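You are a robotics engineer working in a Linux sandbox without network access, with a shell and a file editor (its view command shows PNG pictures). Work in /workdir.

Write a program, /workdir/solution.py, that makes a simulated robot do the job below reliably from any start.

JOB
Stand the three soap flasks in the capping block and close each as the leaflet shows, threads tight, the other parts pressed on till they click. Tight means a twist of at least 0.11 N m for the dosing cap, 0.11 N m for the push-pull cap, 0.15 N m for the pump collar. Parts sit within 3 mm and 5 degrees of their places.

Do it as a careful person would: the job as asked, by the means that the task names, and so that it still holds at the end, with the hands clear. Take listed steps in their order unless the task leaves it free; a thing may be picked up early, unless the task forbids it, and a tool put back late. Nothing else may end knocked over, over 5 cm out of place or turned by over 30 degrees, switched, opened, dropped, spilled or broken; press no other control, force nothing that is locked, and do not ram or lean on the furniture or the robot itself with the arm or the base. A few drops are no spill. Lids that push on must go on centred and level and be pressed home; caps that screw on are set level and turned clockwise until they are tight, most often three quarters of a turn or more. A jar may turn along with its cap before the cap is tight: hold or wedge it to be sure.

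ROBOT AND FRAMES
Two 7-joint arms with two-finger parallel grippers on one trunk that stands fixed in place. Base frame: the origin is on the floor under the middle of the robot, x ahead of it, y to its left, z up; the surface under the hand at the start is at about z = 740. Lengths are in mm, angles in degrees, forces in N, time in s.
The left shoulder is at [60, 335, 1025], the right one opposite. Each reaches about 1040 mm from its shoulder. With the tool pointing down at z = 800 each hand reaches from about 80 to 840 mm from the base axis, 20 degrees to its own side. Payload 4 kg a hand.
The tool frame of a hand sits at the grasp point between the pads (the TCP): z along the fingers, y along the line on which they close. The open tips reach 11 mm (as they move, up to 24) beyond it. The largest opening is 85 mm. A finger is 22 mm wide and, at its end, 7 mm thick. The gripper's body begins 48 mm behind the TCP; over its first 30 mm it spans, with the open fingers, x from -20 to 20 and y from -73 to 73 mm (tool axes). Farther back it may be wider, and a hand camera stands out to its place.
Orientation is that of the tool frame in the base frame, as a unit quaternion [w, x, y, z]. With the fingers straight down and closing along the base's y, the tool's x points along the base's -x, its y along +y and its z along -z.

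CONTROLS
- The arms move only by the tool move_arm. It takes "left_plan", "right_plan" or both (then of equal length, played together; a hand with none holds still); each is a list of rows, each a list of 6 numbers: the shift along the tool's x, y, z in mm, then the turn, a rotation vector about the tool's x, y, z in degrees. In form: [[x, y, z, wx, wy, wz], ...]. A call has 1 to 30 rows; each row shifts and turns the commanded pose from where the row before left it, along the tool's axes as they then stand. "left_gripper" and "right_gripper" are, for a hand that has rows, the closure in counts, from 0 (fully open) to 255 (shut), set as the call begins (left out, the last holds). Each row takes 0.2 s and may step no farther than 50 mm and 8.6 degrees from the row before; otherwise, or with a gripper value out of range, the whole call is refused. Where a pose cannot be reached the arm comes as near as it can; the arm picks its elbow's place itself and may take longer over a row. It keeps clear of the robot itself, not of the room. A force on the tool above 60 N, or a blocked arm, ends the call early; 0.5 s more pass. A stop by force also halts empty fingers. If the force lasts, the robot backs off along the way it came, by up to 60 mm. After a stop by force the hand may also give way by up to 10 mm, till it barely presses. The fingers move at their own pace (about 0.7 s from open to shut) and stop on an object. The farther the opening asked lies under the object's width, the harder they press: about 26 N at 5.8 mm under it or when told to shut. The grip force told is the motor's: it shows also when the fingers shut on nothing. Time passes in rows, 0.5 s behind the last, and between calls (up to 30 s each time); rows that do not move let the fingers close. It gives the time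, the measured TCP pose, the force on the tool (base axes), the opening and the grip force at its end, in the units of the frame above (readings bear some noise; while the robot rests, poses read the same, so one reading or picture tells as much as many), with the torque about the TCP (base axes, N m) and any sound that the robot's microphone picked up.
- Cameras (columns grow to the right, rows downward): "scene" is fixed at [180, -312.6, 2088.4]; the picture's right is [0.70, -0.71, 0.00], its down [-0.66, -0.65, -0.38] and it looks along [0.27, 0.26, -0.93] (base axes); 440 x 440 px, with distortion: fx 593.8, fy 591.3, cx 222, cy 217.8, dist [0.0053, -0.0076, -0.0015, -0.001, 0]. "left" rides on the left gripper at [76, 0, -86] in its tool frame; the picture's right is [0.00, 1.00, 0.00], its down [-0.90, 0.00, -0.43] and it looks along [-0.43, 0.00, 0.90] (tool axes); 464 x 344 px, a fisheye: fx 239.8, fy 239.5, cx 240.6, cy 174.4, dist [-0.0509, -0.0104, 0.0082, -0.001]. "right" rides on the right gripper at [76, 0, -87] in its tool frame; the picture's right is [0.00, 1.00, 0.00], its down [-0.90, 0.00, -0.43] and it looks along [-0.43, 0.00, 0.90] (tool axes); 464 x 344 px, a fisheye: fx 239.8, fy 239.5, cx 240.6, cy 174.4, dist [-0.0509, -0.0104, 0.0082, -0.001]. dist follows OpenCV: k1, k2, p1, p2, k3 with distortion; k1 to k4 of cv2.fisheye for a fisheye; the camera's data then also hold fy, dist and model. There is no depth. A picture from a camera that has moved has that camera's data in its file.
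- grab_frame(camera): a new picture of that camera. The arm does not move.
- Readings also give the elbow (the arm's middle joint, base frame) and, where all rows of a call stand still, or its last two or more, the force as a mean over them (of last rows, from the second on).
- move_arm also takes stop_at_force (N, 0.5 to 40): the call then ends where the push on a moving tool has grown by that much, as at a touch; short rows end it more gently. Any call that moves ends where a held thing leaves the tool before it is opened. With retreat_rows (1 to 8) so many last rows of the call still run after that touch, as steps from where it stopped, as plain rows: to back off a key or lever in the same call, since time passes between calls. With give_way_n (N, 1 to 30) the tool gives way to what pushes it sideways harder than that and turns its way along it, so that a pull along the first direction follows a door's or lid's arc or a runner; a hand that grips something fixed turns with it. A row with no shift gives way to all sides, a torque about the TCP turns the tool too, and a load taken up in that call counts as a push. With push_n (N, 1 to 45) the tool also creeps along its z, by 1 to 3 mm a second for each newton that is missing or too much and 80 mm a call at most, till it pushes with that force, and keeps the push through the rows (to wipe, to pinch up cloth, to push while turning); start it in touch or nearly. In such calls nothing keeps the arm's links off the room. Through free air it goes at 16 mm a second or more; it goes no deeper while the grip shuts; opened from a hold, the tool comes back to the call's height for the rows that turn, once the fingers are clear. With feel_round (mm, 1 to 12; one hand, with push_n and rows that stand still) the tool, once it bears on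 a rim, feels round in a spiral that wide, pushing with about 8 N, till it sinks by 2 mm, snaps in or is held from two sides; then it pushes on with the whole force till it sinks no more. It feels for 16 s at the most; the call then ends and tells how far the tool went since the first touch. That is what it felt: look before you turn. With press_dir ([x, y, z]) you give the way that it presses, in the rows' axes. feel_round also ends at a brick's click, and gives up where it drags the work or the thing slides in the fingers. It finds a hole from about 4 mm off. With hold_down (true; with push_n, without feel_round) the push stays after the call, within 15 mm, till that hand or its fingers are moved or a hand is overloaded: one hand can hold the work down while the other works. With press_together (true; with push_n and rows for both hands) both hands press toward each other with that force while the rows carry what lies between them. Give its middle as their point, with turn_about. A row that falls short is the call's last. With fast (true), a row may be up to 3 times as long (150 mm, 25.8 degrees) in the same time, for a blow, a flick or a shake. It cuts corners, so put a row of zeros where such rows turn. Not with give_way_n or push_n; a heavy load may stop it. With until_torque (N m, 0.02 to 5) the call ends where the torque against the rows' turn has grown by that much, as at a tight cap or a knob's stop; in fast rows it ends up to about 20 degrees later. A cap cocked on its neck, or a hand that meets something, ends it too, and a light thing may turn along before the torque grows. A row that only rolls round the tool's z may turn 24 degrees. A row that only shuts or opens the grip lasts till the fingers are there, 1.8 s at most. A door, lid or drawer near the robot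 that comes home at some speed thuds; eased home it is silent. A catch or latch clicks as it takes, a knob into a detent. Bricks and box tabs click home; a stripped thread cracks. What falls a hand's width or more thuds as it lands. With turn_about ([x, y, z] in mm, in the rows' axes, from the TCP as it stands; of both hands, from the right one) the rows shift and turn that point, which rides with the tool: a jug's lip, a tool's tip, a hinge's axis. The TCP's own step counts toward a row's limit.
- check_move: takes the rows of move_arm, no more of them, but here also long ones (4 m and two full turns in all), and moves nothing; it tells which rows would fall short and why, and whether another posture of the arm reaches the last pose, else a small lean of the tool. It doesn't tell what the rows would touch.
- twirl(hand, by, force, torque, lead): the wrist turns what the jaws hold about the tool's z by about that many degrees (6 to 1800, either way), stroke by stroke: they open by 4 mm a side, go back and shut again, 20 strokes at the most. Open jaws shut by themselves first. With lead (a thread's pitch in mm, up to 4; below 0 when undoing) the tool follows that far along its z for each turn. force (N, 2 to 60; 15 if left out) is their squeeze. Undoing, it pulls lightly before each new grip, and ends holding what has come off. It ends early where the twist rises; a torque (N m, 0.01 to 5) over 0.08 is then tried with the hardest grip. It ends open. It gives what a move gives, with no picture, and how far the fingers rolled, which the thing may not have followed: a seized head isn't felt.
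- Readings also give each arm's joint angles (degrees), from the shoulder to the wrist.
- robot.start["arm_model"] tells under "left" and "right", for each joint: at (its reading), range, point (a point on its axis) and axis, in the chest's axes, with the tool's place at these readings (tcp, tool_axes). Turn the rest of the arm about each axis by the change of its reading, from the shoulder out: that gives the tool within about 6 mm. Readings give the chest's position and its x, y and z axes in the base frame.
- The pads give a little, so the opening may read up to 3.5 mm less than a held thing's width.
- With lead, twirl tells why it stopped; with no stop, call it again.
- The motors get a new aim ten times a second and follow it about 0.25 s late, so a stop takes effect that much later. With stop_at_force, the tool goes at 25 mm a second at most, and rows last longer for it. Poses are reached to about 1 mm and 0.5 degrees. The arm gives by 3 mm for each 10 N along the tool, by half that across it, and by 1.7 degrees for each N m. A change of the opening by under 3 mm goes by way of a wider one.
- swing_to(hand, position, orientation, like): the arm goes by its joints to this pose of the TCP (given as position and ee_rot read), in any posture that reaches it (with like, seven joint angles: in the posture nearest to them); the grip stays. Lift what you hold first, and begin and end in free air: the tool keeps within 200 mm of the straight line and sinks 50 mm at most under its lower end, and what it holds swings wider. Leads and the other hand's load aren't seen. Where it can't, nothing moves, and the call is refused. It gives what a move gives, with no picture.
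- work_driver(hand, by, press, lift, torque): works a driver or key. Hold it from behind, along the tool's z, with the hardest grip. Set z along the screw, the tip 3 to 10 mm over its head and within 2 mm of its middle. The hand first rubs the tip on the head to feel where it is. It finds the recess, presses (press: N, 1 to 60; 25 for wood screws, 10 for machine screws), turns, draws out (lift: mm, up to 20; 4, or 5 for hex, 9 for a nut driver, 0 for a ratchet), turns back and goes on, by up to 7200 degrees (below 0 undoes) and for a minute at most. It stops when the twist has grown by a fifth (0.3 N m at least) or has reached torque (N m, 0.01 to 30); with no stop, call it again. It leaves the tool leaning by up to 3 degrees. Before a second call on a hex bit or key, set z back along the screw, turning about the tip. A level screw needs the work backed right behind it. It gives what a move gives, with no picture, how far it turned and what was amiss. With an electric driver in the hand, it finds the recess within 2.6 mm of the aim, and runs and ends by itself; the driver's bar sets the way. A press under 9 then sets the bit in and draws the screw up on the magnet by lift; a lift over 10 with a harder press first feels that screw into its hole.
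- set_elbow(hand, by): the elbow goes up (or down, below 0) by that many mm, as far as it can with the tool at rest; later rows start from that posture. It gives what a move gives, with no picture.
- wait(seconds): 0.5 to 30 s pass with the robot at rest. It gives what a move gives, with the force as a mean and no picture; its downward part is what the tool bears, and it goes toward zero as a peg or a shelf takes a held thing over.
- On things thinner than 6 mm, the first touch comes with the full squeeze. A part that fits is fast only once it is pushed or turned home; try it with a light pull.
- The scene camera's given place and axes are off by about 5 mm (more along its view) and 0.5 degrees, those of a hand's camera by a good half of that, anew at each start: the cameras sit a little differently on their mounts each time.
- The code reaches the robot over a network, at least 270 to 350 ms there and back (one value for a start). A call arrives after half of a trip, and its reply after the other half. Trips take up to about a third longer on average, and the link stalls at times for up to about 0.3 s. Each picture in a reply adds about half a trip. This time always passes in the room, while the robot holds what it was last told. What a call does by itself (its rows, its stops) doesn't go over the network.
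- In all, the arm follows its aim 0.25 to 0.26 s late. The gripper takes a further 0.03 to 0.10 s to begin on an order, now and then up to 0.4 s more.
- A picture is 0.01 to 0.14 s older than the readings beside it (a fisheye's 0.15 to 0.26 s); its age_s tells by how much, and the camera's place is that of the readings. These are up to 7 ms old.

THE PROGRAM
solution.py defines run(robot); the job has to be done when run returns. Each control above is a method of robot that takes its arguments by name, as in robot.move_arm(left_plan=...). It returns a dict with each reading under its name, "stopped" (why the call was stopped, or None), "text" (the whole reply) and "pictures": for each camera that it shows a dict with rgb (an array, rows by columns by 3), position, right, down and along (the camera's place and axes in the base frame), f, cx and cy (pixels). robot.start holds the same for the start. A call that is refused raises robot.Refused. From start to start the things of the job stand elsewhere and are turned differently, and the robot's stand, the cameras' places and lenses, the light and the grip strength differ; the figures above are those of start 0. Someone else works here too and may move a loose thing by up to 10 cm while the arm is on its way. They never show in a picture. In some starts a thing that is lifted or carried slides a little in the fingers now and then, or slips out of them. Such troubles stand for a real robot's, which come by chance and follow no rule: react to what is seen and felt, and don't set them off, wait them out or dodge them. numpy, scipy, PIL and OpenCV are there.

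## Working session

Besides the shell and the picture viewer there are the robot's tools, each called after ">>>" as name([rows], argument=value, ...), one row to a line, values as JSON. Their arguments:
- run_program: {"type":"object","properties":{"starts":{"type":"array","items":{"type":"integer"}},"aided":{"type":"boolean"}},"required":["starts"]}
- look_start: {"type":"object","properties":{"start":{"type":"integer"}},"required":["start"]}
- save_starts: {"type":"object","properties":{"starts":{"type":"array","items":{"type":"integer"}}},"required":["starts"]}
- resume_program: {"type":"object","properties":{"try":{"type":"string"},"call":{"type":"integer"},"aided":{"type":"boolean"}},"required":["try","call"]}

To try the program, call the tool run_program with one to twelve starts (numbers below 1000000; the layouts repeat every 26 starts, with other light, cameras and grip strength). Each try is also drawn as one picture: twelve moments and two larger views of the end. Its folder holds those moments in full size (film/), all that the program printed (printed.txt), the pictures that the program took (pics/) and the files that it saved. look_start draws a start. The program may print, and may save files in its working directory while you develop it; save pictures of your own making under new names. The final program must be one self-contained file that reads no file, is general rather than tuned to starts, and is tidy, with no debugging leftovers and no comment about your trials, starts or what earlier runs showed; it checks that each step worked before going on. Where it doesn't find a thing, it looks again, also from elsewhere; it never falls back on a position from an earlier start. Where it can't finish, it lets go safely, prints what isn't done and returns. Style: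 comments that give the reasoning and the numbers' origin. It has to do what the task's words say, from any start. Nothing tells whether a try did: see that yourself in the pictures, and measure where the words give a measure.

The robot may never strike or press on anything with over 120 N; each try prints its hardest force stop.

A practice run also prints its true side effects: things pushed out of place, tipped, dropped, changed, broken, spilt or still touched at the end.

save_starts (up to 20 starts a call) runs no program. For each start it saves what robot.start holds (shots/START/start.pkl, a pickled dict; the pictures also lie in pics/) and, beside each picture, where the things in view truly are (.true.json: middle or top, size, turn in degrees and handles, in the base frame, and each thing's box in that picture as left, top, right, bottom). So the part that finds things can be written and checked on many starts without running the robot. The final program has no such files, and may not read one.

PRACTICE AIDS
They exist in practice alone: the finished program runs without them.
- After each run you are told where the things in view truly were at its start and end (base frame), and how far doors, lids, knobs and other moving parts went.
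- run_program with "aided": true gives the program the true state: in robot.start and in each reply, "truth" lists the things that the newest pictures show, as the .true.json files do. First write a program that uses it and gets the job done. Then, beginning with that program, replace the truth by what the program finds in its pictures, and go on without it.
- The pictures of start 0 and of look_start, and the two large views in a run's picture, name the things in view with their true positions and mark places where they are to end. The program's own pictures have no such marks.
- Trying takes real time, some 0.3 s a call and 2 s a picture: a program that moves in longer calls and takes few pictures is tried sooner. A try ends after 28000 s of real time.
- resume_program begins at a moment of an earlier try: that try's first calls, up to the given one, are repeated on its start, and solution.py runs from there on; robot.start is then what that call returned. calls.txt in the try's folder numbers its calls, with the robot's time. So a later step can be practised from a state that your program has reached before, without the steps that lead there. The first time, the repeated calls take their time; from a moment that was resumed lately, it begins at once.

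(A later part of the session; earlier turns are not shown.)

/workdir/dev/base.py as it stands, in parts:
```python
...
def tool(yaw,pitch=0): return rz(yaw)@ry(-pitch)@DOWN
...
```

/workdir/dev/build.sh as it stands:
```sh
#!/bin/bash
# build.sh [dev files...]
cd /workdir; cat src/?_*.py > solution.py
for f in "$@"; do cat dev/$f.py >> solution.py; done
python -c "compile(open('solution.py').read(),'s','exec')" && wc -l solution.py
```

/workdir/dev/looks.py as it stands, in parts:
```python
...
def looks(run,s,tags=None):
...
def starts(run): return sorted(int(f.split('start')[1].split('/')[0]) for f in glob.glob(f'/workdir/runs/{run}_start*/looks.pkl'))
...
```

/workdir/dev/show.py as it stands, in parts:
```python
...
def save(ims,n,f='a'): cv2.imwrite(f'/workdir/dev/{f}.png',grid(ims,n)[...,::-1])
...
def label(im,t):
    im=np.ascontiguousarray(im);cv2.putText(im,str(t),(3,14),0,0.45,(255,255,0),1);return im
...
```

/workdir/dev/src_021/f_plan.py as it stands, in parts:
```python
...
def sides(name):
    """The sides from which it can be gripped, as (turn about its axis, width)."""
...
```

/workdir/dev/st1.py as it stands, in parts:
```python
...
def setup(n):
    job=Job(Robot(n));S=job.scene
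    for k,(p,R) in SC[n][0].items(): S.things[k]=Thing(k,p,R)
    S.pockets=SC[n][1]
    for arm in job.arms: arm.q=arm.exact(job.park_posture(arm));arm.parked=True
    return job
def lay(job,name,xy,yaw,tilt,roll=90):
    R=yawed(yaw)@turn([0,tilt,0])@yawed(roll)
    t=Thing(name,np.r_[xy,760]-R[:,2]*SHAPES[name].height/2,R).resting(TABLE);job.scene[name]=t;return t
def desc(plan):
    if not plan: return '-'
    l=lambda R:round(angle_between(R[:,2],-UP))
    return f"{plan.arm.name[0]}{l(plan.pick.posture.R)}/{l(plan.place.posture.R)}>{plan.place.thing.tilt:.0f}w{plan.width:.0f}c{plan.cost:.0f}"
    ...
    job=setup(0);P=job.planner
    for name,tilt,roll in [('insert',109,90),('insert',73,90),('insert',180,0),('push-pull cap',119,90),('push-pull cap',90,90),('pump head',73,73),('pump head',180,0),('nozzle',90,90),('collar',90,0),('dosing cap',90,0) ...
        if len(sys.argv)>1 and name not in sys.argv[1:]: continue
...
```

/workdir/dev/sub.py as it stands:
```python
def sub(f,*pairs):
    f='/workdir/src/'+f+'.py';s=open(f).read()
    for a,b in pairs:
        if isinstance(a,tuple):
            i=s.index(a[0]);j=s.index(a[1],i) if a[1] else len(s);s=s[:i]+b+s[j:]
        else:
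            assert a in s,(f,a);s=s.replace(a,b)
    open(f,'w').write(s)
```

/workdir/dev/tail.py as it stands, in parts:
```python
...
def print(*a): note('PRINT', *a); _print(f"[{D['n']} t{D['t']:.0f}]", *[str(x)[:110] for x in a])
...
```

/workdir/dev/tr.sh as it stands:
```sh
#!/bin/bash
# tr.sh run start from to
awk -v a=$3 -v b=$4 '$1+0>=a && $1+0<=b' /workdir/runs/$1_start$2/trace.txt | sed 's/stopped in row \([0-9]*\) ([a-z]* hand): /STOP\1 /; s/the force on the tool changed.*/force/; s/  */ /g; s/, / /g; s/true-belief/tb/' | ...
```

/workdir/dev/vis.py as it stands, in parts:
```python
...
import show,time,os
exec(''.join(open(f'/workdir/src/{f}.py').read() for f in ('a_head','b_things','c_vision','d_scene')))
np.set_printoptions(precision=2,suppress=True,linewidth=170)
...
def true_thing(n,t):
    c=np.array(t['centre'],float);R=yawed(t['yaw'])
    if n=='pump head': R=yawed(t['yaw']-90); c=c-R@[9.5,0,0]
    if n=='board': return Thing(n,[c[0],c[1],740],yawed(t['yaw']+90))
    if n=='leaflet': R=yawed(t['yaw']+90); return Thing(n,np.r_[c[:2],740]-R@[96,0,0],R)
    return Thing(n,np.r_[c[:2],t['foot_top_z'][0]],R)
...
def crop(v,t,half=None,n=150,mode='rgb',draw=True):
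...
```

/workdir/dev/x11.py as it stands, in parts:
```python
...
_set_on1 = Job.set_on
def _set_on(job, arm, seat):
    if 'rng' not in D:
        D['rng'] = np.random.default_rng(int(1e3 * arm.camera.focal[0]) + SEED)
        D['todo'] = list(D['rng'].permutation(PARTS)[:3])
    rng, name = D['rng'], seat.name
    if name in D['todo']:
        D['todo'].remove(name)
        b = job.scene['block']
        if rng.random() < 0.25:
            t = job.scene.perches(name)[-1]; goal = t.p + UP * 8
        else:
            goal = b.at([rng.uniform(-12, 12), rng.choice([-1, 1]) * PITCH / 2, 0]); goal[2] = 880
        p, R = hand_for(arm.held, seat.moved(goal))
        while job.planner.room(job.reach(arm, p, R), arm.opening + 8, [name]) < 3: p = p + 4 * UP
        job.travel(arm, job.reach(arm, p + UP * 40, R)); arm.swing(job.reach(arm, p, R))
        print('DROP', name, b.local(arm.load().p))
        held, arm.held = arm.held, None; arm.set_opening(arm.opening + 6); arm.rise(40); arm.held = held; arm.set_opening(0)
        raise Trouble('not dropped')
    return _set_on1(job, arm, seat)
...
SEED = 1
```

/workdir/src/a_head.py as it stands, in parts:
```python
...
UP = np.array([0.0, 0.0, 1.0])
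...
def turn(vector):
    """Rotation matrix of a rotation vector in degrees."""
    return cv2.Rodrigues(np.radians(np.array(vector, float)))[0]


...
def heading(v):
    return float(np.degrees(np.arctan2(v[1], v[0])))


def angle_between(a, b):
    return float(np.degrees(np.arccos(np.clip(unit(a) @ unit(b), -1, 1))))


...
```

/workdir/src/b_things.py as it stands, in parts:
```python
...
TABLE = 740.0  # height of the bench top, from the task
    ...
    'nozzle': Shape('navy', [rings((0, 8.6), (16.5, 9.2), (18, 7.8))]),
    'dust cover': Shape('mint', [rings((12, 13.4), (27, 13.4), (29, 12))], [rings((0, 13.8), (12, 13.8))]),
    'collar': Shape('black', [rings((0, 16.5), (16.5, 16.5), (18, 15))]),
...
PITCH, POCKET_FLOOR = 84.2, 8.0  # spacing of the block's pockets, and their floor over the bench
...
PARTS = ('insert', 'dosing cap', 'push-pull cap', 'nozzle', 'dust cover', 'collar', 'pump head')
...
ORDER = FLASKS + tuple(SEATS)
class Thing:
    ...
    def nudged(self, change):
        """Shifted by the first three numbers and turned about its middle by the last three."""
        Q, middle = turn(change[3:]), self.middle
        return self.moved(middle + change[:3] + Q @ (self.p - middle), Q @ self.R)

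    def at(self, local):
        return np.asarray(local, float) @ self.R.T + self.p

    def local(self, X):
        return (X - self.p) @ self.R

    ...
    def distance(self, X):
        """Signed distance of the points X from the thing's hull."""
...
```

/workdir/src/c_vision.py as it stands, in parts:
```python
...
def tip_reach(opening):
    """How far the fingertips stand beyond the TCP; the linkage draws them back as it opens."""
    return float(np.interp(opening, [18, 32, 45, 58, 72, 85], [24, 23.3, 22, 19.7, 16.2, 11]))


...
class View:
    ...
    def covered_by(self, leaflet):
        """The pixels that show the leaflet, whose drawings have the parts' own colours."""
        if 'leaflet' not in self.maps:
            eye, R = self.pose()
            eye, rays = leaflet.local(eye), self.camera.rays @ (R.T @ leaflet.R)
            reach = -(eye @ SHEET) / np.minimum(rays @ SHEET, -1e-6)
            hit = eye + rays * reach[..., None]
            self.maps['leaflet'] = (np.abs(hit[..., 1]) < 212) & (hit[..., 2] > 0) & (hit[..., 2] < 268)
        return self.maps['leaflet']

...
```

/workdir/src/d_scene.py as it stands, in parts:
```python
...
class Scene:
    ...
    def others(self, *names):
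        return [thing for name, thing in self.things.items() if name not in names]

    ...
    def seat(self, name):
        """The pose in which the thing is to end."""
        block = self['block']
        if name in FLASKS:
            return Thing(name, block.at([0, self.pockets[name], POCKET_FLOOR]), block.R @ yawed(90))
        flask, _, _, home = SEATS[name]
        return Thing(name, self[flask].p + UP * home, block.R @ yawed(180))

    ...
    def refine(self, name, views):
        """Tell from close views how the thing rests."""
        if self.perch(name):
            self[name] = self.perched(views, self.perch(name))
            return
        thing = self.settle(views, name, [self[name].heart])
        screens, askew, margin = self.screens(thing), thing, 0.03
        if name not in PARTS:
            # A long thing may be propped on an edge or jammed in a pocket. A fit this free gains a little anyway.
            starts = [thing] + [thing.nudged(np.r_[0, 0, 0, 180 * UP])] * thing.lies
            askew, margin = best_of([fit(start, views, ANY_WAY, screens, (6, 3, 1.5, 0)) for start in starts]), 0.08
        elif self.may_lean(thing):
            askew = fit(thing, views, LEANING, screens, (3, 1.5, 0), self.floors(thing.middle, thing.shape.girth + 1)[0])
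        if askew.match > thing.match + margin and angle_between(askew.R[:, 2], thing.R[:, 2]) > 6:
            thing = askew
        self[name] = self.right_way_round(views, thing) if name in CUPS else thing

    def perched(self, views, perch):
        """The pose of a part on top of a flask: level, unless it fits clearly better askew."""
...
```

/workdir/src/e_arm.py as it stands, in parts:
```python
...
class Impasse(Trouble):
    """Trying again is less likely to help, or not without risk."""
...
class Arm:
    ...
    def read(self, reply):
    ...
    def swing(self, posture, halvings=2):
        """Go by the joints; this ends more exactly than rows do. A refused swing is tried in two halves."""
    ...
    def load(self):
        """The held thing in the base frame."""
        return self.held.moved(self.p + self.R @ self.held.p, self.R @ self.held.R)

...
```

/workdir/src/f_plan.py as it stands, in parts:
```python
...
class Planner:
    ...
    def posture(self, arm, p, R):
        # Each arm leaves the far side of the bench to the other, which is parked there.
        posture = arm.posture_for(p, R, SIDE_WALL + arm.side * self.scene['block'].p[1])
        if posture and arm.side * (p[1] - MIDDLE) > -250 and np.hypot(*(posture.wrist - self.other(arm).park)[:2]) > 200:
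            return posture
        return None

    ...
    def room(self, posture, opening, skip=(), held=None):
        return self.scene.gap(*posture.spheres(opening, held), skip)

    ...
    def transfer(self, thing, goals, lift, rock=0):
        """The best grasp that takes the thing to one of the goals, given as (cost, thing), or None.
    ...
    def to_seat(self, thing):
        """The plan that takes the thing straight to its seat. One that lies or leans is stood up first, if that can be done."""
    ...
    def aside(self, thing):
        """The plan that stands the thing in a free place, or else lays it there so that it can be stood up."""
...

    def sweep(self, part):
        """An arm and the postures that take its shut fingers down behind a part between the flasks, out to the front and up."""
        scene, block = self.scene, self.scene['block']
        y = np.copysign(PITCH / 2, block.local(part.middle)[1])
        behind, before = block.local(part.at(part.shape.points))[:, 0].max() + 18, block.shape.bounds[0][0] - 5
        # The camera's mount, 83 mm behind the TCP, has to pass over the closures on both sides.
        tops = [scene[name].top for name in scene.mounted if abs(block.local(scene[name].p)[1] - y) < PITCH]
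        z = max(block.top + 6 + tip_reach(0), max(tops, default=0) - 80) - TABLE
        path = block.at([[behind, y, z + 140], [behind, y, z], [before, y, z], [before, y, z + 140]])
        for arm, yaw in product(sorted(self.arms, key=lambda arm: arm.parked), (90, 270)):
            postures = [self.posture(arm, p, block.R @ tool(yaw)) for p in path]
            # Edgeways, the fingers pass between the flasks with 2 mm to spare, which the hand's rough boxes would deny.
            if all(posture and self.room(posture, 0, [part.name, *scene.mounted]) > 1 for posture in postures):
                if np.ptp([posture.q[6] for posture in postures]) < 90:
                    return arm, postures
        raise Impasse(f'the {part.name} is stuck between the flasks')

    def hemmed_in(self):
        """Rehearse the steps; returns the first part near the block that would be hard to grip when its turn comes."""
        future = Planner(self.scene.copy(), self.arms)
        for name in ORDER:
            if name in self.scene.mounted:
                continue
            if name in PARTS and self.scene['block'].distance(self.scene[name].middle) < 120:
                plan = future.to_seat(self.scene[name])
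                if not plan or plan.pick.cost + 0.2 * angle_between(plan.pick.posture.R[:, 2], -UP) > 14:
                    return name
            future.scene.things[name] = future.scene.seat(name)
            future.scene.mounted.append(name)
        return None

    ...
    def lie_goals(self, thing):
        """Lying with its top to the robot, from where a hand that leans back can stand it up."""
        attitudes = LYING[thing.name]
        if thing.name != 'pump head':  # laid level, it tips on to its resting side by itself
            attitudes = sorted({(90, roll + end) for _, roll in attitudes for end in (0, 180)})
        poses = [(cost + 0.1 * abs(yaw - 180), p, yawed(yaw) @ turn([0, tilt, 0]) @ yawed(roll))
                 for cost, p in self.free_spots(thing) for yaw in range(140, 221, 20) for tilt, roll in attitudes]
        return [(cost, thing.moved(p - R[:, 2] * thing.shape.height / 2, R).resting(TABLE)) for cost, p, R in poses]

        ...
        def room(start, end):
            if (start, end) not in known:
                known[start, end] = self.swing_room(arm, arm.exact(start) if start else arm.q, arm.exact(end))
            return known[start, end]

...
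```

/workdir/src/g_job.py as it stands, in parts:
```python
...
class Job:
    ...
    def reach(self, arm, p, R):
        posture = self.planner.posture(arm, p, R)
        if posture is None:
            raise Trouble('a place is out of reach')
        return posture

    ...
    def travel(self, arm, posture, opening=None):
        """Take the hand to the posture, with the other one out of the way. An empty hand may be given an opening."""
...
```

```bash
cd /workdir; dev/tr.sh 041 2 466 895 190 | grep -v ' \. ' | grep -v 'LOOK close' | head -70
```

```text
468 t1181 PRINT pump head: the pump head slipped out of the fingers
498 t1270 EXAMINED pump head [184.7 277.6 12. ] t0 m0.00 (array([-59.9 41.5 12. ]) 180)
515 t1309 PRINT GAP pump head False [-6.7 1.5 19.5] t0 m0.00 (array([-59.9 41.5 12. ]) 180)
545 t1390 EXAMINED pump head [-66.2 45.8 10.5] t73 m0.34 (array([-59.9 41.5 12. ]) 180)
545 t1390 == MOUNT pump head
563 t1475 EXAMINED pump head [-59.2 59.8 12. ] t180 m0.47 (array([-54.9 50.5 12. ]) 180)
584 t1543 EXAMINED pump head [-62.4 59.1 12. ] t180 m0.43 (array([-55.9 50.5 12. ]) 180)
604 t1606 EXAMINED pump head [-63.8 53.8 10.5] t73 m0.33 (array([-58.9 49.5 12. ]) 180)
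624 t1682 EXAMINED pump head [-69.1 73.3 10.5] t73 m0.29 (array([-65.9 62.5 12. ]) 180)
645 t1761 EXAMINED pump head [-69.8 70.2 10.5] t73 m0.26 (array([-67.9 60.5 12. ]) 180)
665 t1833 EXAMINED pump head [-75.8 66.7 12. ] t180 m0.30 (array([-68.9 60.5 12. ]) 180)
685 t1889 EXAMINED pump head [-80.7 65.4 12. ] t180 m0.35 (array([-74.9 56.5 12. ]) 180)
702 t1956 EXAMINED pump head [-82.9 76.5 10.5] t73 m0.34 (array([-80.9 64.4 12. ]) 180)
702 t1956 PRINT pump head: the pump head could not be gripped as it has to be
735 t2045 EXAMINED pump head [189.8 277.8 12. ] t0 m0.00 (array([-80.9 64.4 12. ]) 180)
752 t2084 PRINT GAP pump head False [ -6.6 -17. 47.5] t0 m0.00 (array([-80.9 64.4 12. ]) 180)
783 t2171 EXAMINED pump head [182.7 278.7 12. ] t0 m0.00 (array([-80.9 64.4 12. ]) 180)
800 t2209 PRINT GAP pump head False [ -6.7 -17.6 47.5] t0 m0.00 (array([-80.9 64.4 12. ]) 180)
820 t2268 EXAMINED pump head [-86.4 74. 12. ] t180 m0.45 (array([-80.9 64.4 12. ]) 180)
820 t2268 == MOUNT pump head
820 t2268 PICK pump head left lean 50/57 cost 41 open 29 from [523.5 73.5 764. ] tilt 180 to [488.8 167.4 747. ] held [-8.1 -0. 21.2]
823 t2283 LOOK sight pump head tb [ 5.5 -9.5 0. ] tool [ -2.3 -10.4 2.6] tilt 180 yaw -152.0 foot 740.0
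823 t2283 TRACK pump head None None
823 t2283 PRINT pump head: the pump head is not where it was
860 t2403 EXAMINED pump head [181.9 254.4 10.5] t73 m0.25 (array([-80.9 64.4 12. ]) 180)
860 t2403 == MOUNT pump head
860 t2403 PRINT pump head: the pump head is stuck where it cannot be gripped
892 t2497 EXAMINED pump head [179.4 283.8 10.5] t73 m0.33 (array([-80.9 64.4 12. ]) 180)
892 t2497 == MOUNT pump head
892 t2497 PRINT pump head: the pump head is stuck where it cannot be gripped
894 t2507 PRINT Not done: pump head.
894 t2507 END cpu 241
```

```bash
cd /workdir/dev; cat > t13.py <<'EOF'
from looks import *
ims=[];big=[]
for l in looks('041',2,['close_ups']):
    v=l['view'];t=l['S']['pump head']
    if 535<l['n']<=590 or 805<l['n']<=820:
        tr=l['truth'].get('pump head')
        if tr:
            g=Thing('pump head',np.array(tr['centre'])-[0,0,12])
            ims+= [show.label(crop(v,g,n=150,half=45,draw=False),str(l['n'])),crop(v,g,n=150,half=45,mode='like',draw=False)]
    if 850<l['n']<=860: big+=[show.label(crop(v,t,n=150,half=60),str(l['n'])),crop(v,t,n=150,half=60,mode='like')]
show.save(ims+big,8)
EOF
python t13.py
```

```text
(no output)
```

View /workdir/dev/a.png

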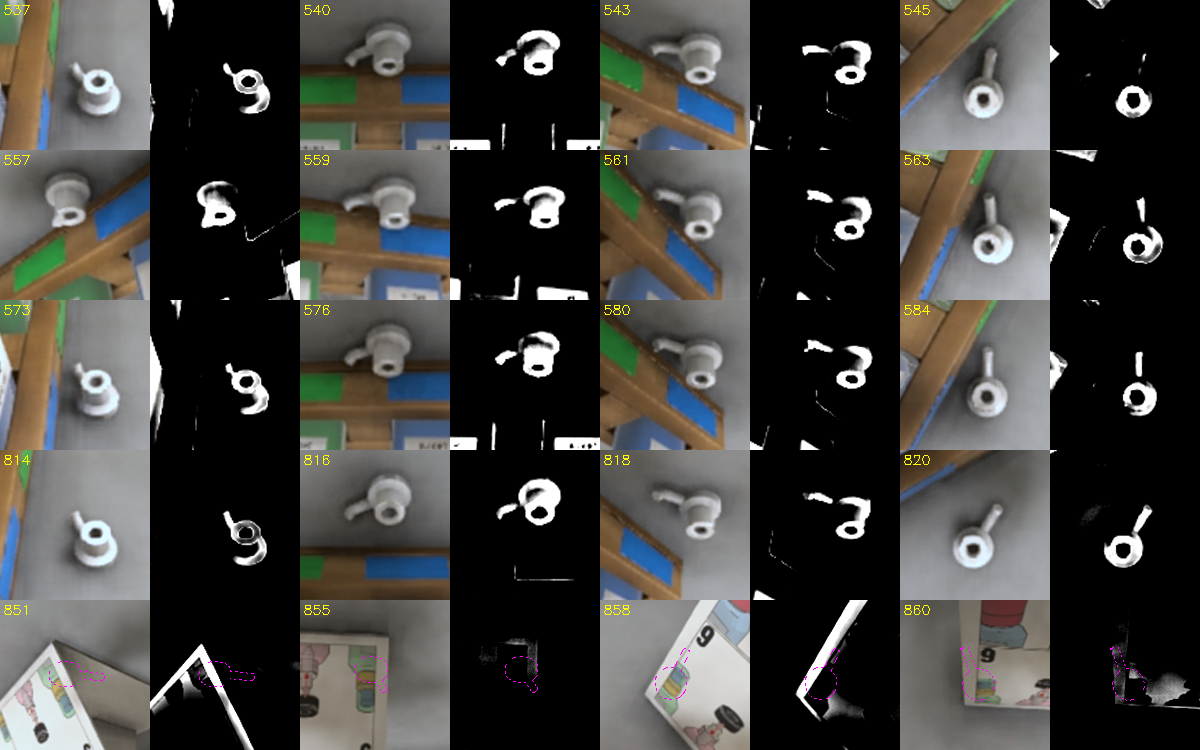

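```bash
cd /workdir/dev; cat > t14.py <<'EOF'
from looks import *
SC=pickle.load(open('scenes.pkl','rb'))
out=[]
for n in range(26):
    T={k:Thing(k,p,R) for k,(p,R) in SC[n][0].items()}
    out.append((n,int(T['leaflet'].distance(T['pump head'].middle)),int(min(T['leaflet'].distance(T[k].middle) for k in PARTS)),int(T['block'].p[0])))
print(out)
for l in looks('041',2,['close_ups']):
    if l['n']==860:
        S=l['S'];L=S['leaflet'];print(L.p,heading(L.R[:,0]),l['truth'].get('leaflet') and (true_thing('leaflet',l['truth']['leaflet']).p,l['truth']['leaflet']))
        for c in ([184.7,277.6,12],[181.9,254.4,10.5],[179.4,283.8,10.5]): X=S['block'].at(c);print(L.local(X),L.distance(X))
E=[]
for run in ('041','037'):
  for s in starts(run):
    for l in looks(run,s):
        if 'leaflet' in l['truth'] and 'leaflet' in l['S'].things:
            L=l['S']['leaflet'];t=true_thing('leaflet',l['truth']['leaflet']);print(s,L.local(t.p).round(),round(heading(L.R[:,0])-heading(t.R[:,0])),end='; ');break
EOF
python t14.py
```

```text
[(0, 223, 52, 611), (1, 290, 80, 660), (2, 265, 51, 610), (3, 287, 119, 661), (4, 221, 63, 710), (5, 151, 89, 660), (6, 244, 68, 660), (7, 315, 52, 661), (8, 428, 90, 660), (9, 351, 59, 610), (10, 283, 52, 660), (11, 162, 82, 610), (12, 44, 44, 661), (13, 340, 74, 661), (14, 85, 48, 611), (15, 356, 61, 611), (16, 222, 68, 611), (17, 83, 67, 661), (18, 223, 61, 660), (19, 271, 70, 661), (20, 60, 37, 611), (21, 93, 93, 660), (22, 351, 32, 610), (23, 239, 85, 661), (24, 412, 352, 661), (25, 391, 93, 661)]
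[761.1   74.57 740.  ] -3.693715830874557 (array([762.13,  81.02, 740.  ]), {'name': 'closure leaflet', 'centre': [858.0, 76.0, 873.0], 'size': [420.0, 193.0, 265.0], 'yaw': -93.0, 'tilt': 0, 'foot_top_z': [740.0, 1005.0]})
[ 20.44 204.26  12.  ] -5.739844231046874
[ 19.13 180.93  10.5 ] -10.500006552813488
[ 14.75 210.11  10.5 ] 0.10705494567125129
0 [ 2. -0.  0.] 0; 2 [1. 7. 0.] -1; 4 [-3.  1.  0.] -1; 19 [-5.  1.  0.] 2; 21 [ 0. -0.  0.] 1; 25 [-1. -1.  0.] 0; 130 [2. 0. 0.] -1; 131 [-1. -2.  0.] 0; 132 [-0.  2.  0.] -1; 133 [5. 3. 0.] 0; 134 [ 0. -3.  0.] 0; 135 [-0.  2.  0.] 0; 136 [4. 1. 0.] 0; 137 [ 1. -0.  0.] 1; 138 [ 2. -1.  0.] 0; 139 [-1. -2.  0.] -2; 143 [1. 3. 0.] 0; 144 [0. 4. 0.] -1; 
```

```bash
cd /workdir/dev; cat > e.py <<'EOF'
from sub import sub
sub('c_vision',
('''"""The pixels that show the leaflet, whose drawings have the parts' own colours."""''','''"""The pixels that show the leaflet, whose drawings have the parts' own colours. Its ends are known to 12 mm."""'''),
("(np.abs(hit[..., 1]) < 212)","(np.abs(hit[..., 1]) < 222)"))
sub('d_scene',
("""            thing = askew
""","""            thing = askew
        if self['leaflet'].distance(thing.middle) < 3:  # what the outline has caught is the leaflet's margin or a drawing
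            thing.match = 0.0
"""))
sub('f_plan',
(("    def sweep(self, part):","    def hemmed_in(self):"),'''    def sweep(self, part):
        """An arm and the postures that take its shut fingers in between the flasks, down behind a part and out to the front."""
        scene, block = self.scene, self.scene['block']
        y = np.copysign(PITCH / 2, block.local(part.middle)[1])
        before, (behind, _, over) = block.shape.bounds[0][0] - 5, block.local(part.at(part.shape.points)).max(0) + [16, 0, 8]
        tops = [scene[name].top - TABLE for name in scene.mounted if abs(block.local(scene[name].p)[1] - y) < PITCH]
        for lean, arm, yaw in product((0, 4, 8, 12, 18), sorted(self.arms, key=lambda arm: arm.parked), (90, 270)):
            R = block.R @ turn([0, -lean, 0]) @ tool(yaw)
            # The camera's mount, which touches things 107 mm behind the tips, has to pass over the closures on both sides.
            z = max([block.shape.height + 6] + [top + 2 + 107 * R[2, 2] + 16 * abs(R[2, 1]) for top in tops])
            tips = block.at([[before, y, z + 140], [behind, y, max(over, z)], [behind, y, z], [before, y, z]])
            postures = [self.posture(arm, tip - tip_reach(0) * R[:, 2], R) for tip in tips]
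            # Edgeways, the fingers pass between the flasks with 2 mm to spare, which the hand's rough boxes would deny.
            if (all(posture and self.room(posture, 0, [part.name, *scene.mounted]) > 1 for posture in postures)
                    and np.ptp([posture.q[6] for posture in postures]) < 90):
                return arm, postures
        raise Impasse(f'the {part.name} is stuck between the flasks')

'''),
("""            attitudes = sorted({(90, roll + end) for _, roll in attitudes for end in (0, 180)})
""","""            attitudes = sorted({(90, roll + end) for _, roll in attitudes for end in (0, 180)})
        elif thing.tilt > 135:  # up to a tilt of 120 degrees, its weight is on the stem's side of the disc's rim
            attitudes = [(100, roll) for _, roll in attitudes]
"""))
EOF
python e.py; cd ..; dev/build.sh; cd dev; cat > t12.py <<'EOF'
from st1 import *
for n in (0,21,25,19,4):
    job=setup(n);S=job.scene;P=job.planner
    for k in ORDER[:6]: S[k]=S.seat(k);S.mounted.append(k)
    b=S['block'];out=[]
    for y in (42,-42):
        for x in (-20,0,10,25):
            t=S['nozzle']=Thing('nozzle',b.at([x,y,36]))
            try: arm,ps=P.sweep(t);out.append(f"{arm.name[0]}{angle_between(ps[0].R[:,2],-UP):.0f}z{ps[2].p[2]-800:.0f}")
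            except Trouble: out.append('-')
    print(n,b.p.round(),out)
job=setup(2);S=job.scene;P=job.planner
for k in ORDER[:-1]: S[k]=S.seat(k);S.mounted.append(k)
for xy in ((-60,42),(-80,64),(-140,0),(70,-60)):
    out=[]
    for yaw in range(0,360,45):
        t=lay(job,'pump head',S['block'].at([*xy,0])[:2],yaw,180,0);out.append(desc(P.to_seat(t) or P.aside(t)))
    print(xy,out,flush=True)
EOF
timeout 550 python t12.py
```

```text
2169 solution.py
0 [612. 101. 740.] ['l0z13', 'l0z13', 'l0z13', 'l0z13', 'l0z8', 'l0z8', 'l0z8', 'l0z8']
21 [661.   1. 740.] ['l0z13', 'l0z13', 'l0z13', 'l4z14', 'l0z8', 'r0z8', 'r0z8', 'r4z9']
25 [661.  99. 740.] ['l0z13', 'l0z13', 'l0z13', 'l0z13', 'l0z8', 'l0z8', 'l0z8', 'l0z8']
19 [662.  51. 740.] ['l0z13', 'l0z13', 'l0z13', 'l0z13', 'l0z8', 'l0z8', 'l4z9', 'l4z9']
4 [711.  -0. 740.] ['l4z14', 'l8z16', 'l8z16', 'l12z18', 'r4z9', 'r8z11', 'r8z11', 'r12z13']
(-60, 42) ['-', '-', 'l50/30>100w15c30', 'l50/30>100w15c37', '-', 'l50/30>100w15c36', 'l50/30>100w15c32', '-']
(-80, 64) ['-', 'l50/30>100w15c28', 'l50/30>100w15c27', 'l50/30>100w15c27', '-', 'l50/30>100w15c26', 'l50/30>100w15c28', '-']
(-140, 0) ['l50/30>100w15c44', 'r50/30>100w15c42', 'l50/30>100w15c42', 'l50/30>100w15c42', 'r50/30>100w15c42', 'l50/30>100w15c42', 'r50/30>100w15c42', 'r50/30>100w15c43']
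(70, -60) ['-', '-', '-', '-', '-', '-', '-', '-']
```

```bash
cd /workdir/dev; cat > t15.py <<'EOF'
from st1 import *
from multiprocessing import Pool
def one(n):
    rng=np.random.default_rng(n);out=[]
    for name in ('insert','dosing cap','nozzle','dust cover','collar','pump head'):
        job=setup(n);S=job.scene;P=job.planner
        for k in ORDER[:ORDER.index(name)]: S[k]=S.seat(k);S.mounted.append(k)
        for _ in range(2):
            while 1:
                xy=rng.uniform([-110,-170],[110,170]);t=lay(job,name,S['block'].at([*xy,0])[:2],rng.uniform(0,360),180,0)
                if min(o.distance(t.at(t.shape.points)).min() for o in S.others(name))>1: break
            t0=time.time();out.append(f"{n} {name} {xy.round()} {desc(P.to_seat(t) or P.aside(t))} {time.time()-t0:.0f}s")
    return out
for r in Pool(2).imap(one,(2,21,4,25)): print('\n'.join(r),flush=True)
EOF
timeout 280 python t15.py > /tmp/a.txt; cat > e.py <<'EOF'
from sub import sub
sub('f_plan',
("90, 108, 130)","90, 108, 130, 144, 168)"),
("""        level = abs(thing.tilt - 90) < 5""","""        if thing.tilt > 135:  # where there is no room to tip it over, it is first carried out on its head
            inverted = [(cost, goal.nudged(np.r_[0, 0, 0, 180, 0, 0])) for cost, goal in stand]
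            return self.transfer(thing, lie, 30) or self.transfer(thing, inverted, 30)
        level = abs(thing.tilt - 90) < 5"""))
EOF
python e.py; ../dev/build.sh; timeout 280 python t15.py > /tmp/b.txt; paste /tmp/a.txt <(awk '{print $(NF-1),$NF}' /tmp/b.txt)
```

```text
2172 solution.py
2 insert [-52. -69.] r50/40>90w26c28 1s	r50/40>90w26c28 2s
2 insert [-90.  34.] r50/40>90w26c20 0s	r50/40>90w26c20 1s
2 dosing cap [ -69. -151.] r50/40>90w36c20 0s	r50/40>90w36c20 1s
2 dosing cap [-66. 131.] l50/40>90w36c21 0s	l36/54>90w36c21 1s
2 nozzle [77. 49.] - 0s	- 2s
2 nozzle [72. -1.] - 0s	- 3s
2 dust cover [ -88. -157.] r50/40>90w28c24 1s	r36/54>90w28c23 1s
2 dust cover [-25. 161.] l50/40>90w28c22 1s	l50/40>90w28c22 1s
2 collar [ 58. -32.] - 1s	- 3s
2 collar [ -72. -108.] r50/40>90w32c26 1s	r36/54>90w32c21 1s
2 pump head [ -85. -163.] r50/30>100w15c26 0s	r50/30>100w15c26 1s
2 pump head [-88. -17.] r50/30>100w15c44 1s	r50/30>100w15c44 1s
21 insert [62. 36.] - 0s	- 2s
21 insert [-90.  44.] l50/40>90w26c20 0s	l50/40>90w26c20 1s
21 dosing cap [108. -99.] r50/40>90w36c46 0s	r36/54>90w36c46 1s
21 dosing cap [100. -54.] - 0s	r12/12>180w36c17 1s
21 nozzle [-53.  -9.] r50/40>90w18c29 0s	r36/54>90w18c28 0s
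21 nozzle [  63. -106.] - 0s	- 1s
21 dust cover [ -65. -112.] r50/40>90w28c23 0s	r36/54>90w28c22 1s
21 dust cover [ -49. -165.] r50/40>90w28c22 0s	r50/40>90w28c22 1s
21 collar [93. 72.] - 1s	- 2s
21 collar [  29. -166.] r50/40>90w32c22 0s	r50/40>90w32c22 1s
21 pump head [104.  71.] - 0s	l12/12>180w15c29 1s
21 pump head [-106. -166.] r50/30>100w15c24 0s	r50/30>100w15c24 1s
4 insert [97.  4.] - 0s	- 1s
4 insert [-92.  37.] l50/40>90w26c19 0s	l50/40>90w26c19 0s
4 dosing cap [  66. -111.] - 0s	- 1s
4 dosing cap [-71.  37.] l50/40>90w36c23 0s	r36/54>90w36c21 1s
4 nozzle [97. 56.] - 0s	- 1s
4 nozzle [101. -51.] - 0s	- 1s
4 dust cover [-62.  65.] l50/40>90w28c22 0s	r36/54>90w28c21 1s
4 dust cover [-68. -14.] r50/40>90w28c24 0s	r36/54>90w28c21 1s
4 collar [-72. -95.] r50/40>90w32c24 0s	r36/54>90w32c22 1s
4 collar [ 85. -40.] - 0s	- 2s
4 pump head [-101.  141.] l50/30>100w15c25 0s	l50/30>100w15c25 1s
4 pump head [ 70. -76.] - 0s	- 1s
25 insert [ -29. -169.] r50/40>90w26c28 1s	r50/40>90w26c28 1s
25 insert [108.  98.] - 0s	l12/12>180w26c14 1s
25 dosing cap [-60.  91.] l50/40>90w36c26 1s	l50/40>90w36c26 1s
25 dosing cap [-80.  60.] l50/40>90w36c33 1s	l36/54>90w36c22 1s
25 nozzle [-94. -68.] r50/40>90w18c27 0s	r36/54>90w18c24 0s
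25 nozzle [-69.  75.] l50/40>90w18c28 0s	l36/54>90w18c24 0s
25 dust cover [  59. -165.] r50/40>90w28c21 0s	r50/40>90w28c21 1s
25 dust cover [-56.  14.] l50/40>90w28c26 1s	r36/54>90w28c22 1s
25 collar [  94. -160.] r50/40>90w32c21 0s	r50/40>90w32c21 1s
25 collar [58. 29.] - 1s	- 2s
25 pump head [ 79. -70.] - 0s	- 1s
25 pump head [96. -9.] - 0s	- 1s
```

```bash
cd /workdir; python - <<'EOF'
s=open('dev/x11.py').read()
s=s.replace("int(1e3 * arm.camera.focal[0]) + SEED","int(1e3 * job.scene['board'].p[0]) + SEED").replace("rng.random() < 0.25","rng.random() < 0.3")
s=s.replace("""        while job.planner.room(job.reach(arm, p, R), arm.opening + 8, [name]) < 3: p = p + 4 * UP
        job.travel(arm, job.reach(arm, p + UP * 40, R)); arm.swing(job.reach(arm, p, R))
""","""        if not job.planner.posture(arm, p + UP * 60, R): return _set_on1(job, arm, seat)
        while job.planner.room(job.reach(arm, p, R), arm.opening + 8, [name]) < 3: p = p + 4 * UP
        job.travel(arm, job.reach(arm, p + UP * 30, R)); arm.swing(job.reach(arm, p, R))
""")
open('dev/x11.py','w').write(s)
EOF
dev/build.sh tail x11
```

```text
2292 solution.py
```

>>> run_program(starts=[21,4,19,5,6,11], aided=true)

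```text
start 21: the program ran to its end; ended at 1220 s after 431 calls; force stops 0; side effects: cl cup on the floor; picture: runs/042_start21/film.png
truly, at the start (base frame, mm): laundry soap flask middle [553.0, 269.0, 800.0], turned -27.0 degrees; dish soap flask middle [679.0, 290.0, 800.0], turned -129.0 degrees; hand soap flask middle [575.0, 140.0, 800.0], turned -13.0 degrees; pump body middle [814.0, -402.0, 811.0], turned -106.0 degrees; pouring insert middle [575.0, 52.0, 753.0], turned 158.0 degrees; dosing cap middle [440.0, -238.0, 760.0], turned 161.0 degrees; push-pull cap middle [779.0, -245.0, 768.0], turned -154.0 degrees; push-pull nozzle middle [534.0, -287.0, 749.0], turned 75.0 degrees; dust cover middle [697.0, -364.0, 764.0], turned -40.0 degrees; pump collar middle [543.0, -180.0, 749.0], turned 137.0 degrees; pump head middle [750.0, -128.0, 752.0], turned -149.0 degrees; closure board middle [766.0, -324.0, 789.0], turned -106.0 degrees
truly, at the end (base frame, mm): laundry soap flask middle [661.0, 84.0, 808.0], turned -90.0 degrees; dish soap flask middle [660.0, 1.0, 808.0], turned -92.0 degrees; hand soap flask middle [659.0, -85.0, 808.0], turned 89.0 degrees; pump body middle [814.0, -402.0, 811.0], turned -106.0 degrees; pouring insert middle [661.0, 84.0, 873.0], turned -37.0 degrees; push-pull cap middle [779.0, -245.0, 768.0], turned -154.0 degrees; push-pull nozzle middle [534.0, -287.0, 749.0], turned 75.0 degrees; dust cover middle [697.0, -364.0, 764.0], turned -40.0 degrees; pump collar middle [543.0, -180.0, 749.0], turned 137.0 degrees; pump head middle [750.0, -128.0, 752.0], turned -149.0 degrees
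[57 t169] pink flask: the pink flask slipped out of the fingers
[159 t449] dosing cap: the dosing cap slipped out of the fingers
[192 t544] GAP dosing cap False [ -3.6 -75.3  55.5] t0 m0.03 (array([-142.1,   -1.5, -720. ]), 0)
[224 t630] GAP dosing cap False [  0.4 -12.9  27.5] t0 m0.00 (array([-142.1,   -1.5, -720. ]), 0)
[248 t701] GAP dosing cap False [  0.  -42.1  27.5] t0 m0.00 (array([-142.1,   -1.5, -720. ]), 0)
[248 t701] dosing cap: nowhere to be seen: dosing cap
[282 t797] GAP dosing cap False [ -5.8 -77.2  55.5] t0 m0.01 (array([-142.1,   -1.5, -720. ]), 0)
[314 t883] GAP dosing cap False [ -0.4 -12.7  27.5] t0 m0.00 (array([-142.1,   -1.5, -720. ]), 0)
[338 t958] GAP dosing cap False [ -0.1 -13.1  27.5] t0 m0.00 (array([-142.1,   -1.5, -720. ]), 0)
[338 t958] dosing cap: nowhere to be seen: dosing cap
[372 t1052] GAP dosing cap False [ -3.4 -10.8  27.5] t0 m0.00 (array([-142.1,   -1.5, -720. ]), 0)
[405 t1141] GAP dosing cap False [ -2.7 -10.3  27.5] t0 m0.00 (array([-142.1,   -1.5, -720. ]), 0)
[429 t1214] GAP dosing cap False [ -2.6 -78.   55.5] t0 m0.00 (array([-142.1,   -1.5, -720. ]), 0)
[429 t1214] dosing cap: nowhere to be seen: dosing cap
[431 t1220] Not done: dosing cap, push-pull cap, nozzle, dust cover, pump, collar, pump head.

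start 4: the program ran to its end; ended at 2168 s after 805 calls; force stops 0; side effects: none; picture: runs/042_start4/film.png
truly, at the start (base frame, mm): laundry soap flask middle [691.0, 201.0, 800.0], turned -111.0 degrees; dish soap flask middle [629.0, 404.0, 800.0], turned -145.0 degrees; hand soap flask middle [587.0, 129.0, 800.0], turned 122.0 degrees; pump body middle [794.0, -385.0, 811.0], turned -94.0 degrees; pouring insert middle [616.0, 33.0, 753.0], turned 45.0 degrees; dosing cap middle [796.0, -113.0, 760.0], turned 96.0 degrees; push-pull cap middle [531.0, -295.0, 758.0], turned 177.0 degrees; push-pull nozzle middle [524.0, -23.0, 749.0], turned 117.0 degrees; dust cover middle [753.0, -257.0, 764.0], turned 179.0 degrees; pump collar middle [888.0, -263.0, 749.0], turned -76.0 degrees; pump head middle [682.0, -284.0, 762.0], turned -89.0 degrees; closure board middle [731.0, -318.0, 789.0], turned -94.0 degrees
truly, at the end (base frame, mm): laundry soap flask middle [710.0, 85.0, 808.0], turned 90.0 degrees; dish soap flask middle [711.0, 0.0, 808.0], turned 90.0 degrees; hand soap flask middle [710.0, -84.0, 808.0], turned 90.0 degrees; pump body middle [710.0, -84.0, 841.0], turned -67.0 degrees; dosing cap middle [710.0, 85.0, 874.0], turned -51.0 degrees; push-pull cap middle [711.0, 0.0, 871.0], turned 50.0 degrees; dust cover middle [711.0, 0.0, 886.0], turned -127.0 degrees; pump collar middle [710.0, -84.0, 864.0], turned -69.0 degrees; pump head middle [700.0, -84.0, 899.0], turned -90.0 degrees
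[91 t260] DROP insert [-10.4  42.  139.7]
[94 t265] insert: the insert slipped out of the fingers
[121 t348] GAP insert True [-9.4 43.4 49. ] t0 m0.75 (array([-9.3, 43.5, 49. ]), 0)
[121 t348] SWEEP insert [-9.4 43.4 49. ] t0 m0.75 (array([-9.3, 43.5, 49. ]), 0)
[314 t826] DROP dust cover [  8.8  42.  147.6]
[317 t831] dust cover: the dust cover slipped out of the fingers
[345 t905] GAP dust cover True [ 9.  40.2 50. ] t0 m0.83 (array([ 9.7, 41.6, 50. ]), 0)
[345 t905] SWEEP dust cover [ 9.  40.2 50. ] t0 m0.83 (array([ 9.7, 41.6, 50. ]), 0)
[413 t1122] dust cover: the dust cover is not where it was
[482 t1296] DROP collar [  8.7 -42.  156.7]
[485 t1301] collar: the collar slipped out of the fingers
[530 t1414] GAP collar True [ 20.7 -45.   52. ] t90 m0.77 (array([ 20.1, -45.4,  52. ]), 90)
[530 t1414] SWEEP collar [ 20.7 -45.   52. ] t90 m0.77 (array([ 20.1, -45.4,  52. ]), 90)
[581 t1552] GAP collar True [  8.3 -46.3  52. ] t90 m0.75 (array([  8.1, -45.4,  52. ]), 90)
[581 t1552] SWEEP collar [  8.3 -46.3  52. ] t90 m0.75 (array([  8.1, -45.4,  52. ]), 90)
[632 t1692] GAP collar True [ -4.9 -50.6  52. ] t90 m0.60 (array([ -4.9, -48.5,  52. ]), 90)
[632 t1692] SWEEP collar [ -4.9 -50.6  52. ] t90 m0.60 (array([ -4.9, -48.5,  52. ]), 90)
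[683 t1833] GAP collar True [-26.1 -47.8  52. ] t90 m0.67 (array([-26.9, -46.6,  52. ]), 90)
[683 t1833] SWEEP collar [-26.1 -47.8  52. ] t90 m0.67 (array([-26.9, -46.6,  52. ]), 90)
[805 t2168] The three flasks stand in the block and are closed.

start 19: the program ran to its end; ended at 1819 s after 657 calls; force stops 0; side effects: none; picture: runs/042_start19/film.png
truly, at the start (base frame, mm): laundry soap flask middle [546.0, 183.0, 800.0], turned 104.0 degrees; dish soap flask middle [730.0, 175.0, 800.0], turned 48.0 degrees; hand soap flask middle [827.0, 295.0, 800.0], turned 91.0 degrees; pump body middle [751.0, -309.0, 811.0], turned -90.0 degrees; pouring insert middle [524.0, -207.0, 753.0], turned 4.0 degrees; dosing cap middle [496.0, -282.0, 760.0], turned 14.0 degrees; push-pull cap middle [509.0, -146.0, 758.0], turned 93.0 degrees; push-pull nozzle middle [739.0, 108.0, 749.0], turned 56.0 degrees; dust cover middle [864.0, -247.0, 754.0], turned -48.0 degrees; pump collar middle [552.0, -396.0, 749.0], turned 7.0 degrees; pump head middle [648.0, -385.0, 752.0], turned -64.0 degrees; closure board middle [683.0, -247.0, 789.0], turned -90.0 degrees
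truly, at the end (base frame, mm): laundry soap flask middle [659.0, 135.0, 808.0], turned 90.0 degrees; dish soap flask middle [660.0, 49.0, 808.0], turned -90.0 degrees; hand soap flask middle [661.0, -34.0, 808.0], turned 90.0 degrees; pump body middle [661.0, -35.0, 841.0], turned -76.0 degrees; dosing cap middle [659.0, 135.0, 874.0], turned -90.0 degrees; push-pull cap middle [660.0, 49.0, 871.0], turned -78.0 degrees; dust cover middle [660.0, 49.0, 886.0], turned -118.0 degrees; pump collar middle [661.0, -34.0, 864.0], turned -129.0 degrees; pump head middle [651.0, -35.0, 899.0], turned -90.0 degrees; closure board middle [683.0, -247.0, 789.0], turned -90.0 degrees
[109 t291] insert: the push-pull cap is not where it was
[212 t564] DROP push-pull cap [  1.9 -42.1 140. ]
[215 t568] push-pull cap: the push-pull cap slipped out of the fingers
[250 t671] GAP push-pull cap True [ -1.1 -42.1  53.5] t0 m0.86 (array([ -1.7, -43.3,  54. ]), 0)
[250 t671] SWEEP push-pull cap [ -1.1 -42.1  53.5] t0 m0.86 (array([ -1.7, -43.3,  54. ]), 0)
[354 t978] DROP nozzle [-12.2  41.9 151.6]
[357 t982] nozzle: the nozzle slipped out of the fingers
[385 t1051] GAP nozzle True [-10.5  41.3  44.5] t0 m0.92 (array([-12.1,  41.6,  45. ]), 0)
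[385 t1051] SWEEP nozzle [-10.5  41.3  44.5] t0 m0.92 (array([-12.1,  41.6,  45. ]), 0)
[474 t1308] DROP dust cover [  2.2  41.9 155.9]
[477 t1312] dust cover: the dust cover slipped out of the fingers
[504 t1396] GAP dust cover True [ 4.7 41.5 50. ] t0 m0.86 (array([ 4.9, 41.7, 50. ]), 0)
[504 t1396] SWEEP dust cover [ 4.7 41.5 50. ] t0 m0.86 (array([ 4.9, 41.7, 50. ]), 0)
[657 t1819] The three flasks stand in the block and are closed.

start 5: the program ran to its end; ended at 723 s after 274 calls; force stops 0; side effects: none; picture: runs/042_start5/film.png
truly, at the start (base frame, mm): laundry soap flask middle [672.0, 270.0, 800.0], turned -123.0 degrees; dish soap flask middle [714.0, 442.0, 800.0], turned -149.0 degrees; hand soap flask middle [421.0, 321.0, 800.0], turned -145.0 degrees; pump body middle [746.0, -318.0, 811.0], turned -93.0 degrees; pouring insert middle [579.0, 114.0, 753.0], turned -112.0 degrees; dosing cap middle [587.0, -334.0, 770.0], turned 110.0 degrees; push-pull cap middle [895.0, -388.0, 758.0], turned -26.0 degrees; push-pull nozzle middle [928.0, -202.0, 749.0], turned 176.0 degrees; dust cover middle [583.0, 18.0, 754.0], turned -16.0 degrees; pump collar middle [485.0, -289.0, 749.0], turned -147.0 degrees; pump head middle [638.0, -112.0, 752.0], turned -123.0 degrees; closure board middle [681.0, -253.0, 789.0], turned -93.0 degrees
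truly, at the end (base frame, mm): laundry soap flask middle [660.0, 136.0, 808.0], turned -90.0 degrees; dish soap flask middle [660.0, 50.0, 808.0], turned 90.0 degrees; hand soap flask middle [660.0, -34.0, 808.0], turned -88.0 degrees; pump body middle [746.0, -318.0, 811.0], turned -93.0 degrees; dosing cap middle [660.0, 136.0, 874.0], turned 6.0 degrees; push-pull cap middle [660.0, 50.0, 871.0], turned -96.0 degrees; push-pull nozzle middle [743.0, 58.0, 748.0], turned -54.0 degrees; dust cover middle [583.0, 18.0, 754.0], turned -16.0 degrees; pump collar middle [485.0, -289.0, 749.0], turned -147.0 degrees; pump head middle [638.0, -112.0, 752.0], turned -123.0 degrees; closure board middle [681.0, -253.0, 789.0], turned -93.0 degrees
[179 t491] DROP nozzle [  3.8 -42.7 140.1]
[182 t495] nozzle: the nozzle slipped out of the fingers
[212 t564] nozzle: the nozzle is stuck where it cannot be gripped
[242 t637] nozzle: the nozzle is stuck where it cannot be gripped
[272 t712] nozzle: the nozzle is stuck where it cannot be gripped
[274 t723] Not done: nozzle, dust cover, pump, collar, pump head.

start 6: the program ran to its end; ended at 1290 s after 486 calls; force stops 0; side effects: none; picture: runs/042_start6/film.png
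truly, at the start (base frame, mm): laundry soap flask middle [648.0, 391.0, 800.0], turned 21.0 degrees; dish soap flask middle [494.0, 226.0, 800.0], turned -126.0 degrees; hand soap flask middle [565.0, 169.0, 800.0], turned 95.0 degrees; pump body middle [737.0, -248.0, 811.0], turned -94.0 degrees; pouring insert middle [523.0, -231.0, 753.0], turned 113.0 degrees; dosing cap middle [750.0, 28.0, 760.0], turned -128.0 degrees; push-pull cap middle [943.0, -220.0, 758.0], turned -157.0 degrees; dust cover middle [542.0, -21.0, 754.0], turned -54.0 degrees; pump collar middle [536.0, 73.0, 749.0], turned 60.0 degrees; pump head middle [614.0, -253.0, 762.0], turned 118.0 degrees; closure board middle [673.0, -181.0, 789.0], turned -94.0 degrees
truly, at the end (base frame, mm): laundry soap flask middle [660.0, 185.0, 808.0], turned 90.0 degrees; dish soap flask middle [660.0, 100.0, 808.0], turned -90.0 degrees; hand soap flask middle [660.0, 15.0, 808.0], turned 90.0 degrees; pump body middle [660.0, 15.0, 841.0], turned -65.0 degrees; dosing cap middle [660.0, 185.0, 874.0], turned 58.0 degrees; push-pull cap middle [660.0, 100.0, 871.0], turned 87.0 degrees; dust cover middle [660.0, 100.0, 886.0], turned -95.0 degrees; pump collar middle [660.0, 15.0, 864.0], turned -129.0 degrees; pump head middle [650.0, 16.0, 899.0], turned -91.0 degrees
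[101 t274] DROP insert [  1.3  42.2 140.1]
[104 t278] insert: the insert slipped out of the fingers
[131 t351] GAP insert True [ 1.9 42.2 49. ] t0 m0.76 (array([ 1.7, 41.3, 49. ]), 0)
[131 t351] SWEEP insert [ 1.9 42.2 49. ] t0 m0.76 (array([ 1.7, 41.3, 49. ]), 0)
[185 t516] dosing cap: the dosing cap is not where it was
[315 t847] DROP dust cover [ -3.1  42.2 151.4]
[318 t851] dust cover: the dust cover slipped out of the fingers
[486 t1290] The three flasks stand in the block and are closed.

start 11: the program ran to its end; ended at 721 s after 282 calls; force stops 0; side effects: none; picture: runs/042_start11/film.png
truly, at the start (base frame, mm): laundry soap flask middle [675.0, 203.0, 800.0], turned -51.0 degrees; dish soap flask middle [522.0, 204.0, 800.0], turned -152.0 degrees; hand soap flask middle [556.0, 378.0, 800.0], turned -71.0 degrees; pump body middle [691.0, -347.0, 811.0], turned -86.0 degrees; pouring insert middle [466.0, -356.0, 753.0], turned -165.0 degrees; dosing cap middle [832.0, -463.0, 760.0], turned -137.0 degrees; push-pull cap middle [444.0, -49.0, 758.0], turned 91.0 degrees; push-pull nozzle middle [424.0, -413.0, 749.0], turned 154.0 degrees; dust cover middle [827.0, -330.0, 754.0], turned 98.0 degrees; pump collar middle [489.0, 9.0, 749.0], turned -64.0 degrees; pump head middle [612.0, -193.0, 762.0], turned -122.0 degrees; closure board middle [619.0, -289.0, 789.0], turned -86.0 degrees
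truly, at the end (base frame, mm): laundry soap flask middle [609.0, 86.0, 808.0], turned -90.0 degrees; dish soap flask middle [610.0, 1.0, 808.0], turned -90.0 degrees; hand soap flask middle [610.0, -85.0, 808.0], turned -90.0 degrees; pump body middle [691.0, -347.0, 811.0], turned -86.0 degrees; dosing cap middle [609.0, 86.0, 874.0], turned -163.0 degrees; push-pull cap middle [610.0, 1.0, 871.0], turned -30.0 degrees; push-pull nozzle middle [610.0, 1.0, 885.0], turned -146.0 degrees; dust cover middle [602.0, -40.0, 790.0], turned 125.0 degrees; pump collar middle [489.0, 9.0, 749.0], turned -64.0 degrees; pump head middle [612.0, -193.0, 762.0], turned -122.0 degrees; closure board middle [619.0, -289.0, 789.0], turned -86.0 degrees
[111 t293] DROP dosing cap [ 11.7  41.3 139.8]
[114 t298] dosing cap: the dosing cap slipped out of the fingers
[258 t659] DROP dust cover [  6.3 -41.9 140. ]
[261 t664] dust cover: the dust cover slipped out of the fingers
[282 t721] Stopped: list index out of range
[282 t721] Not done: dust cover, pump, collar, pump head.
```

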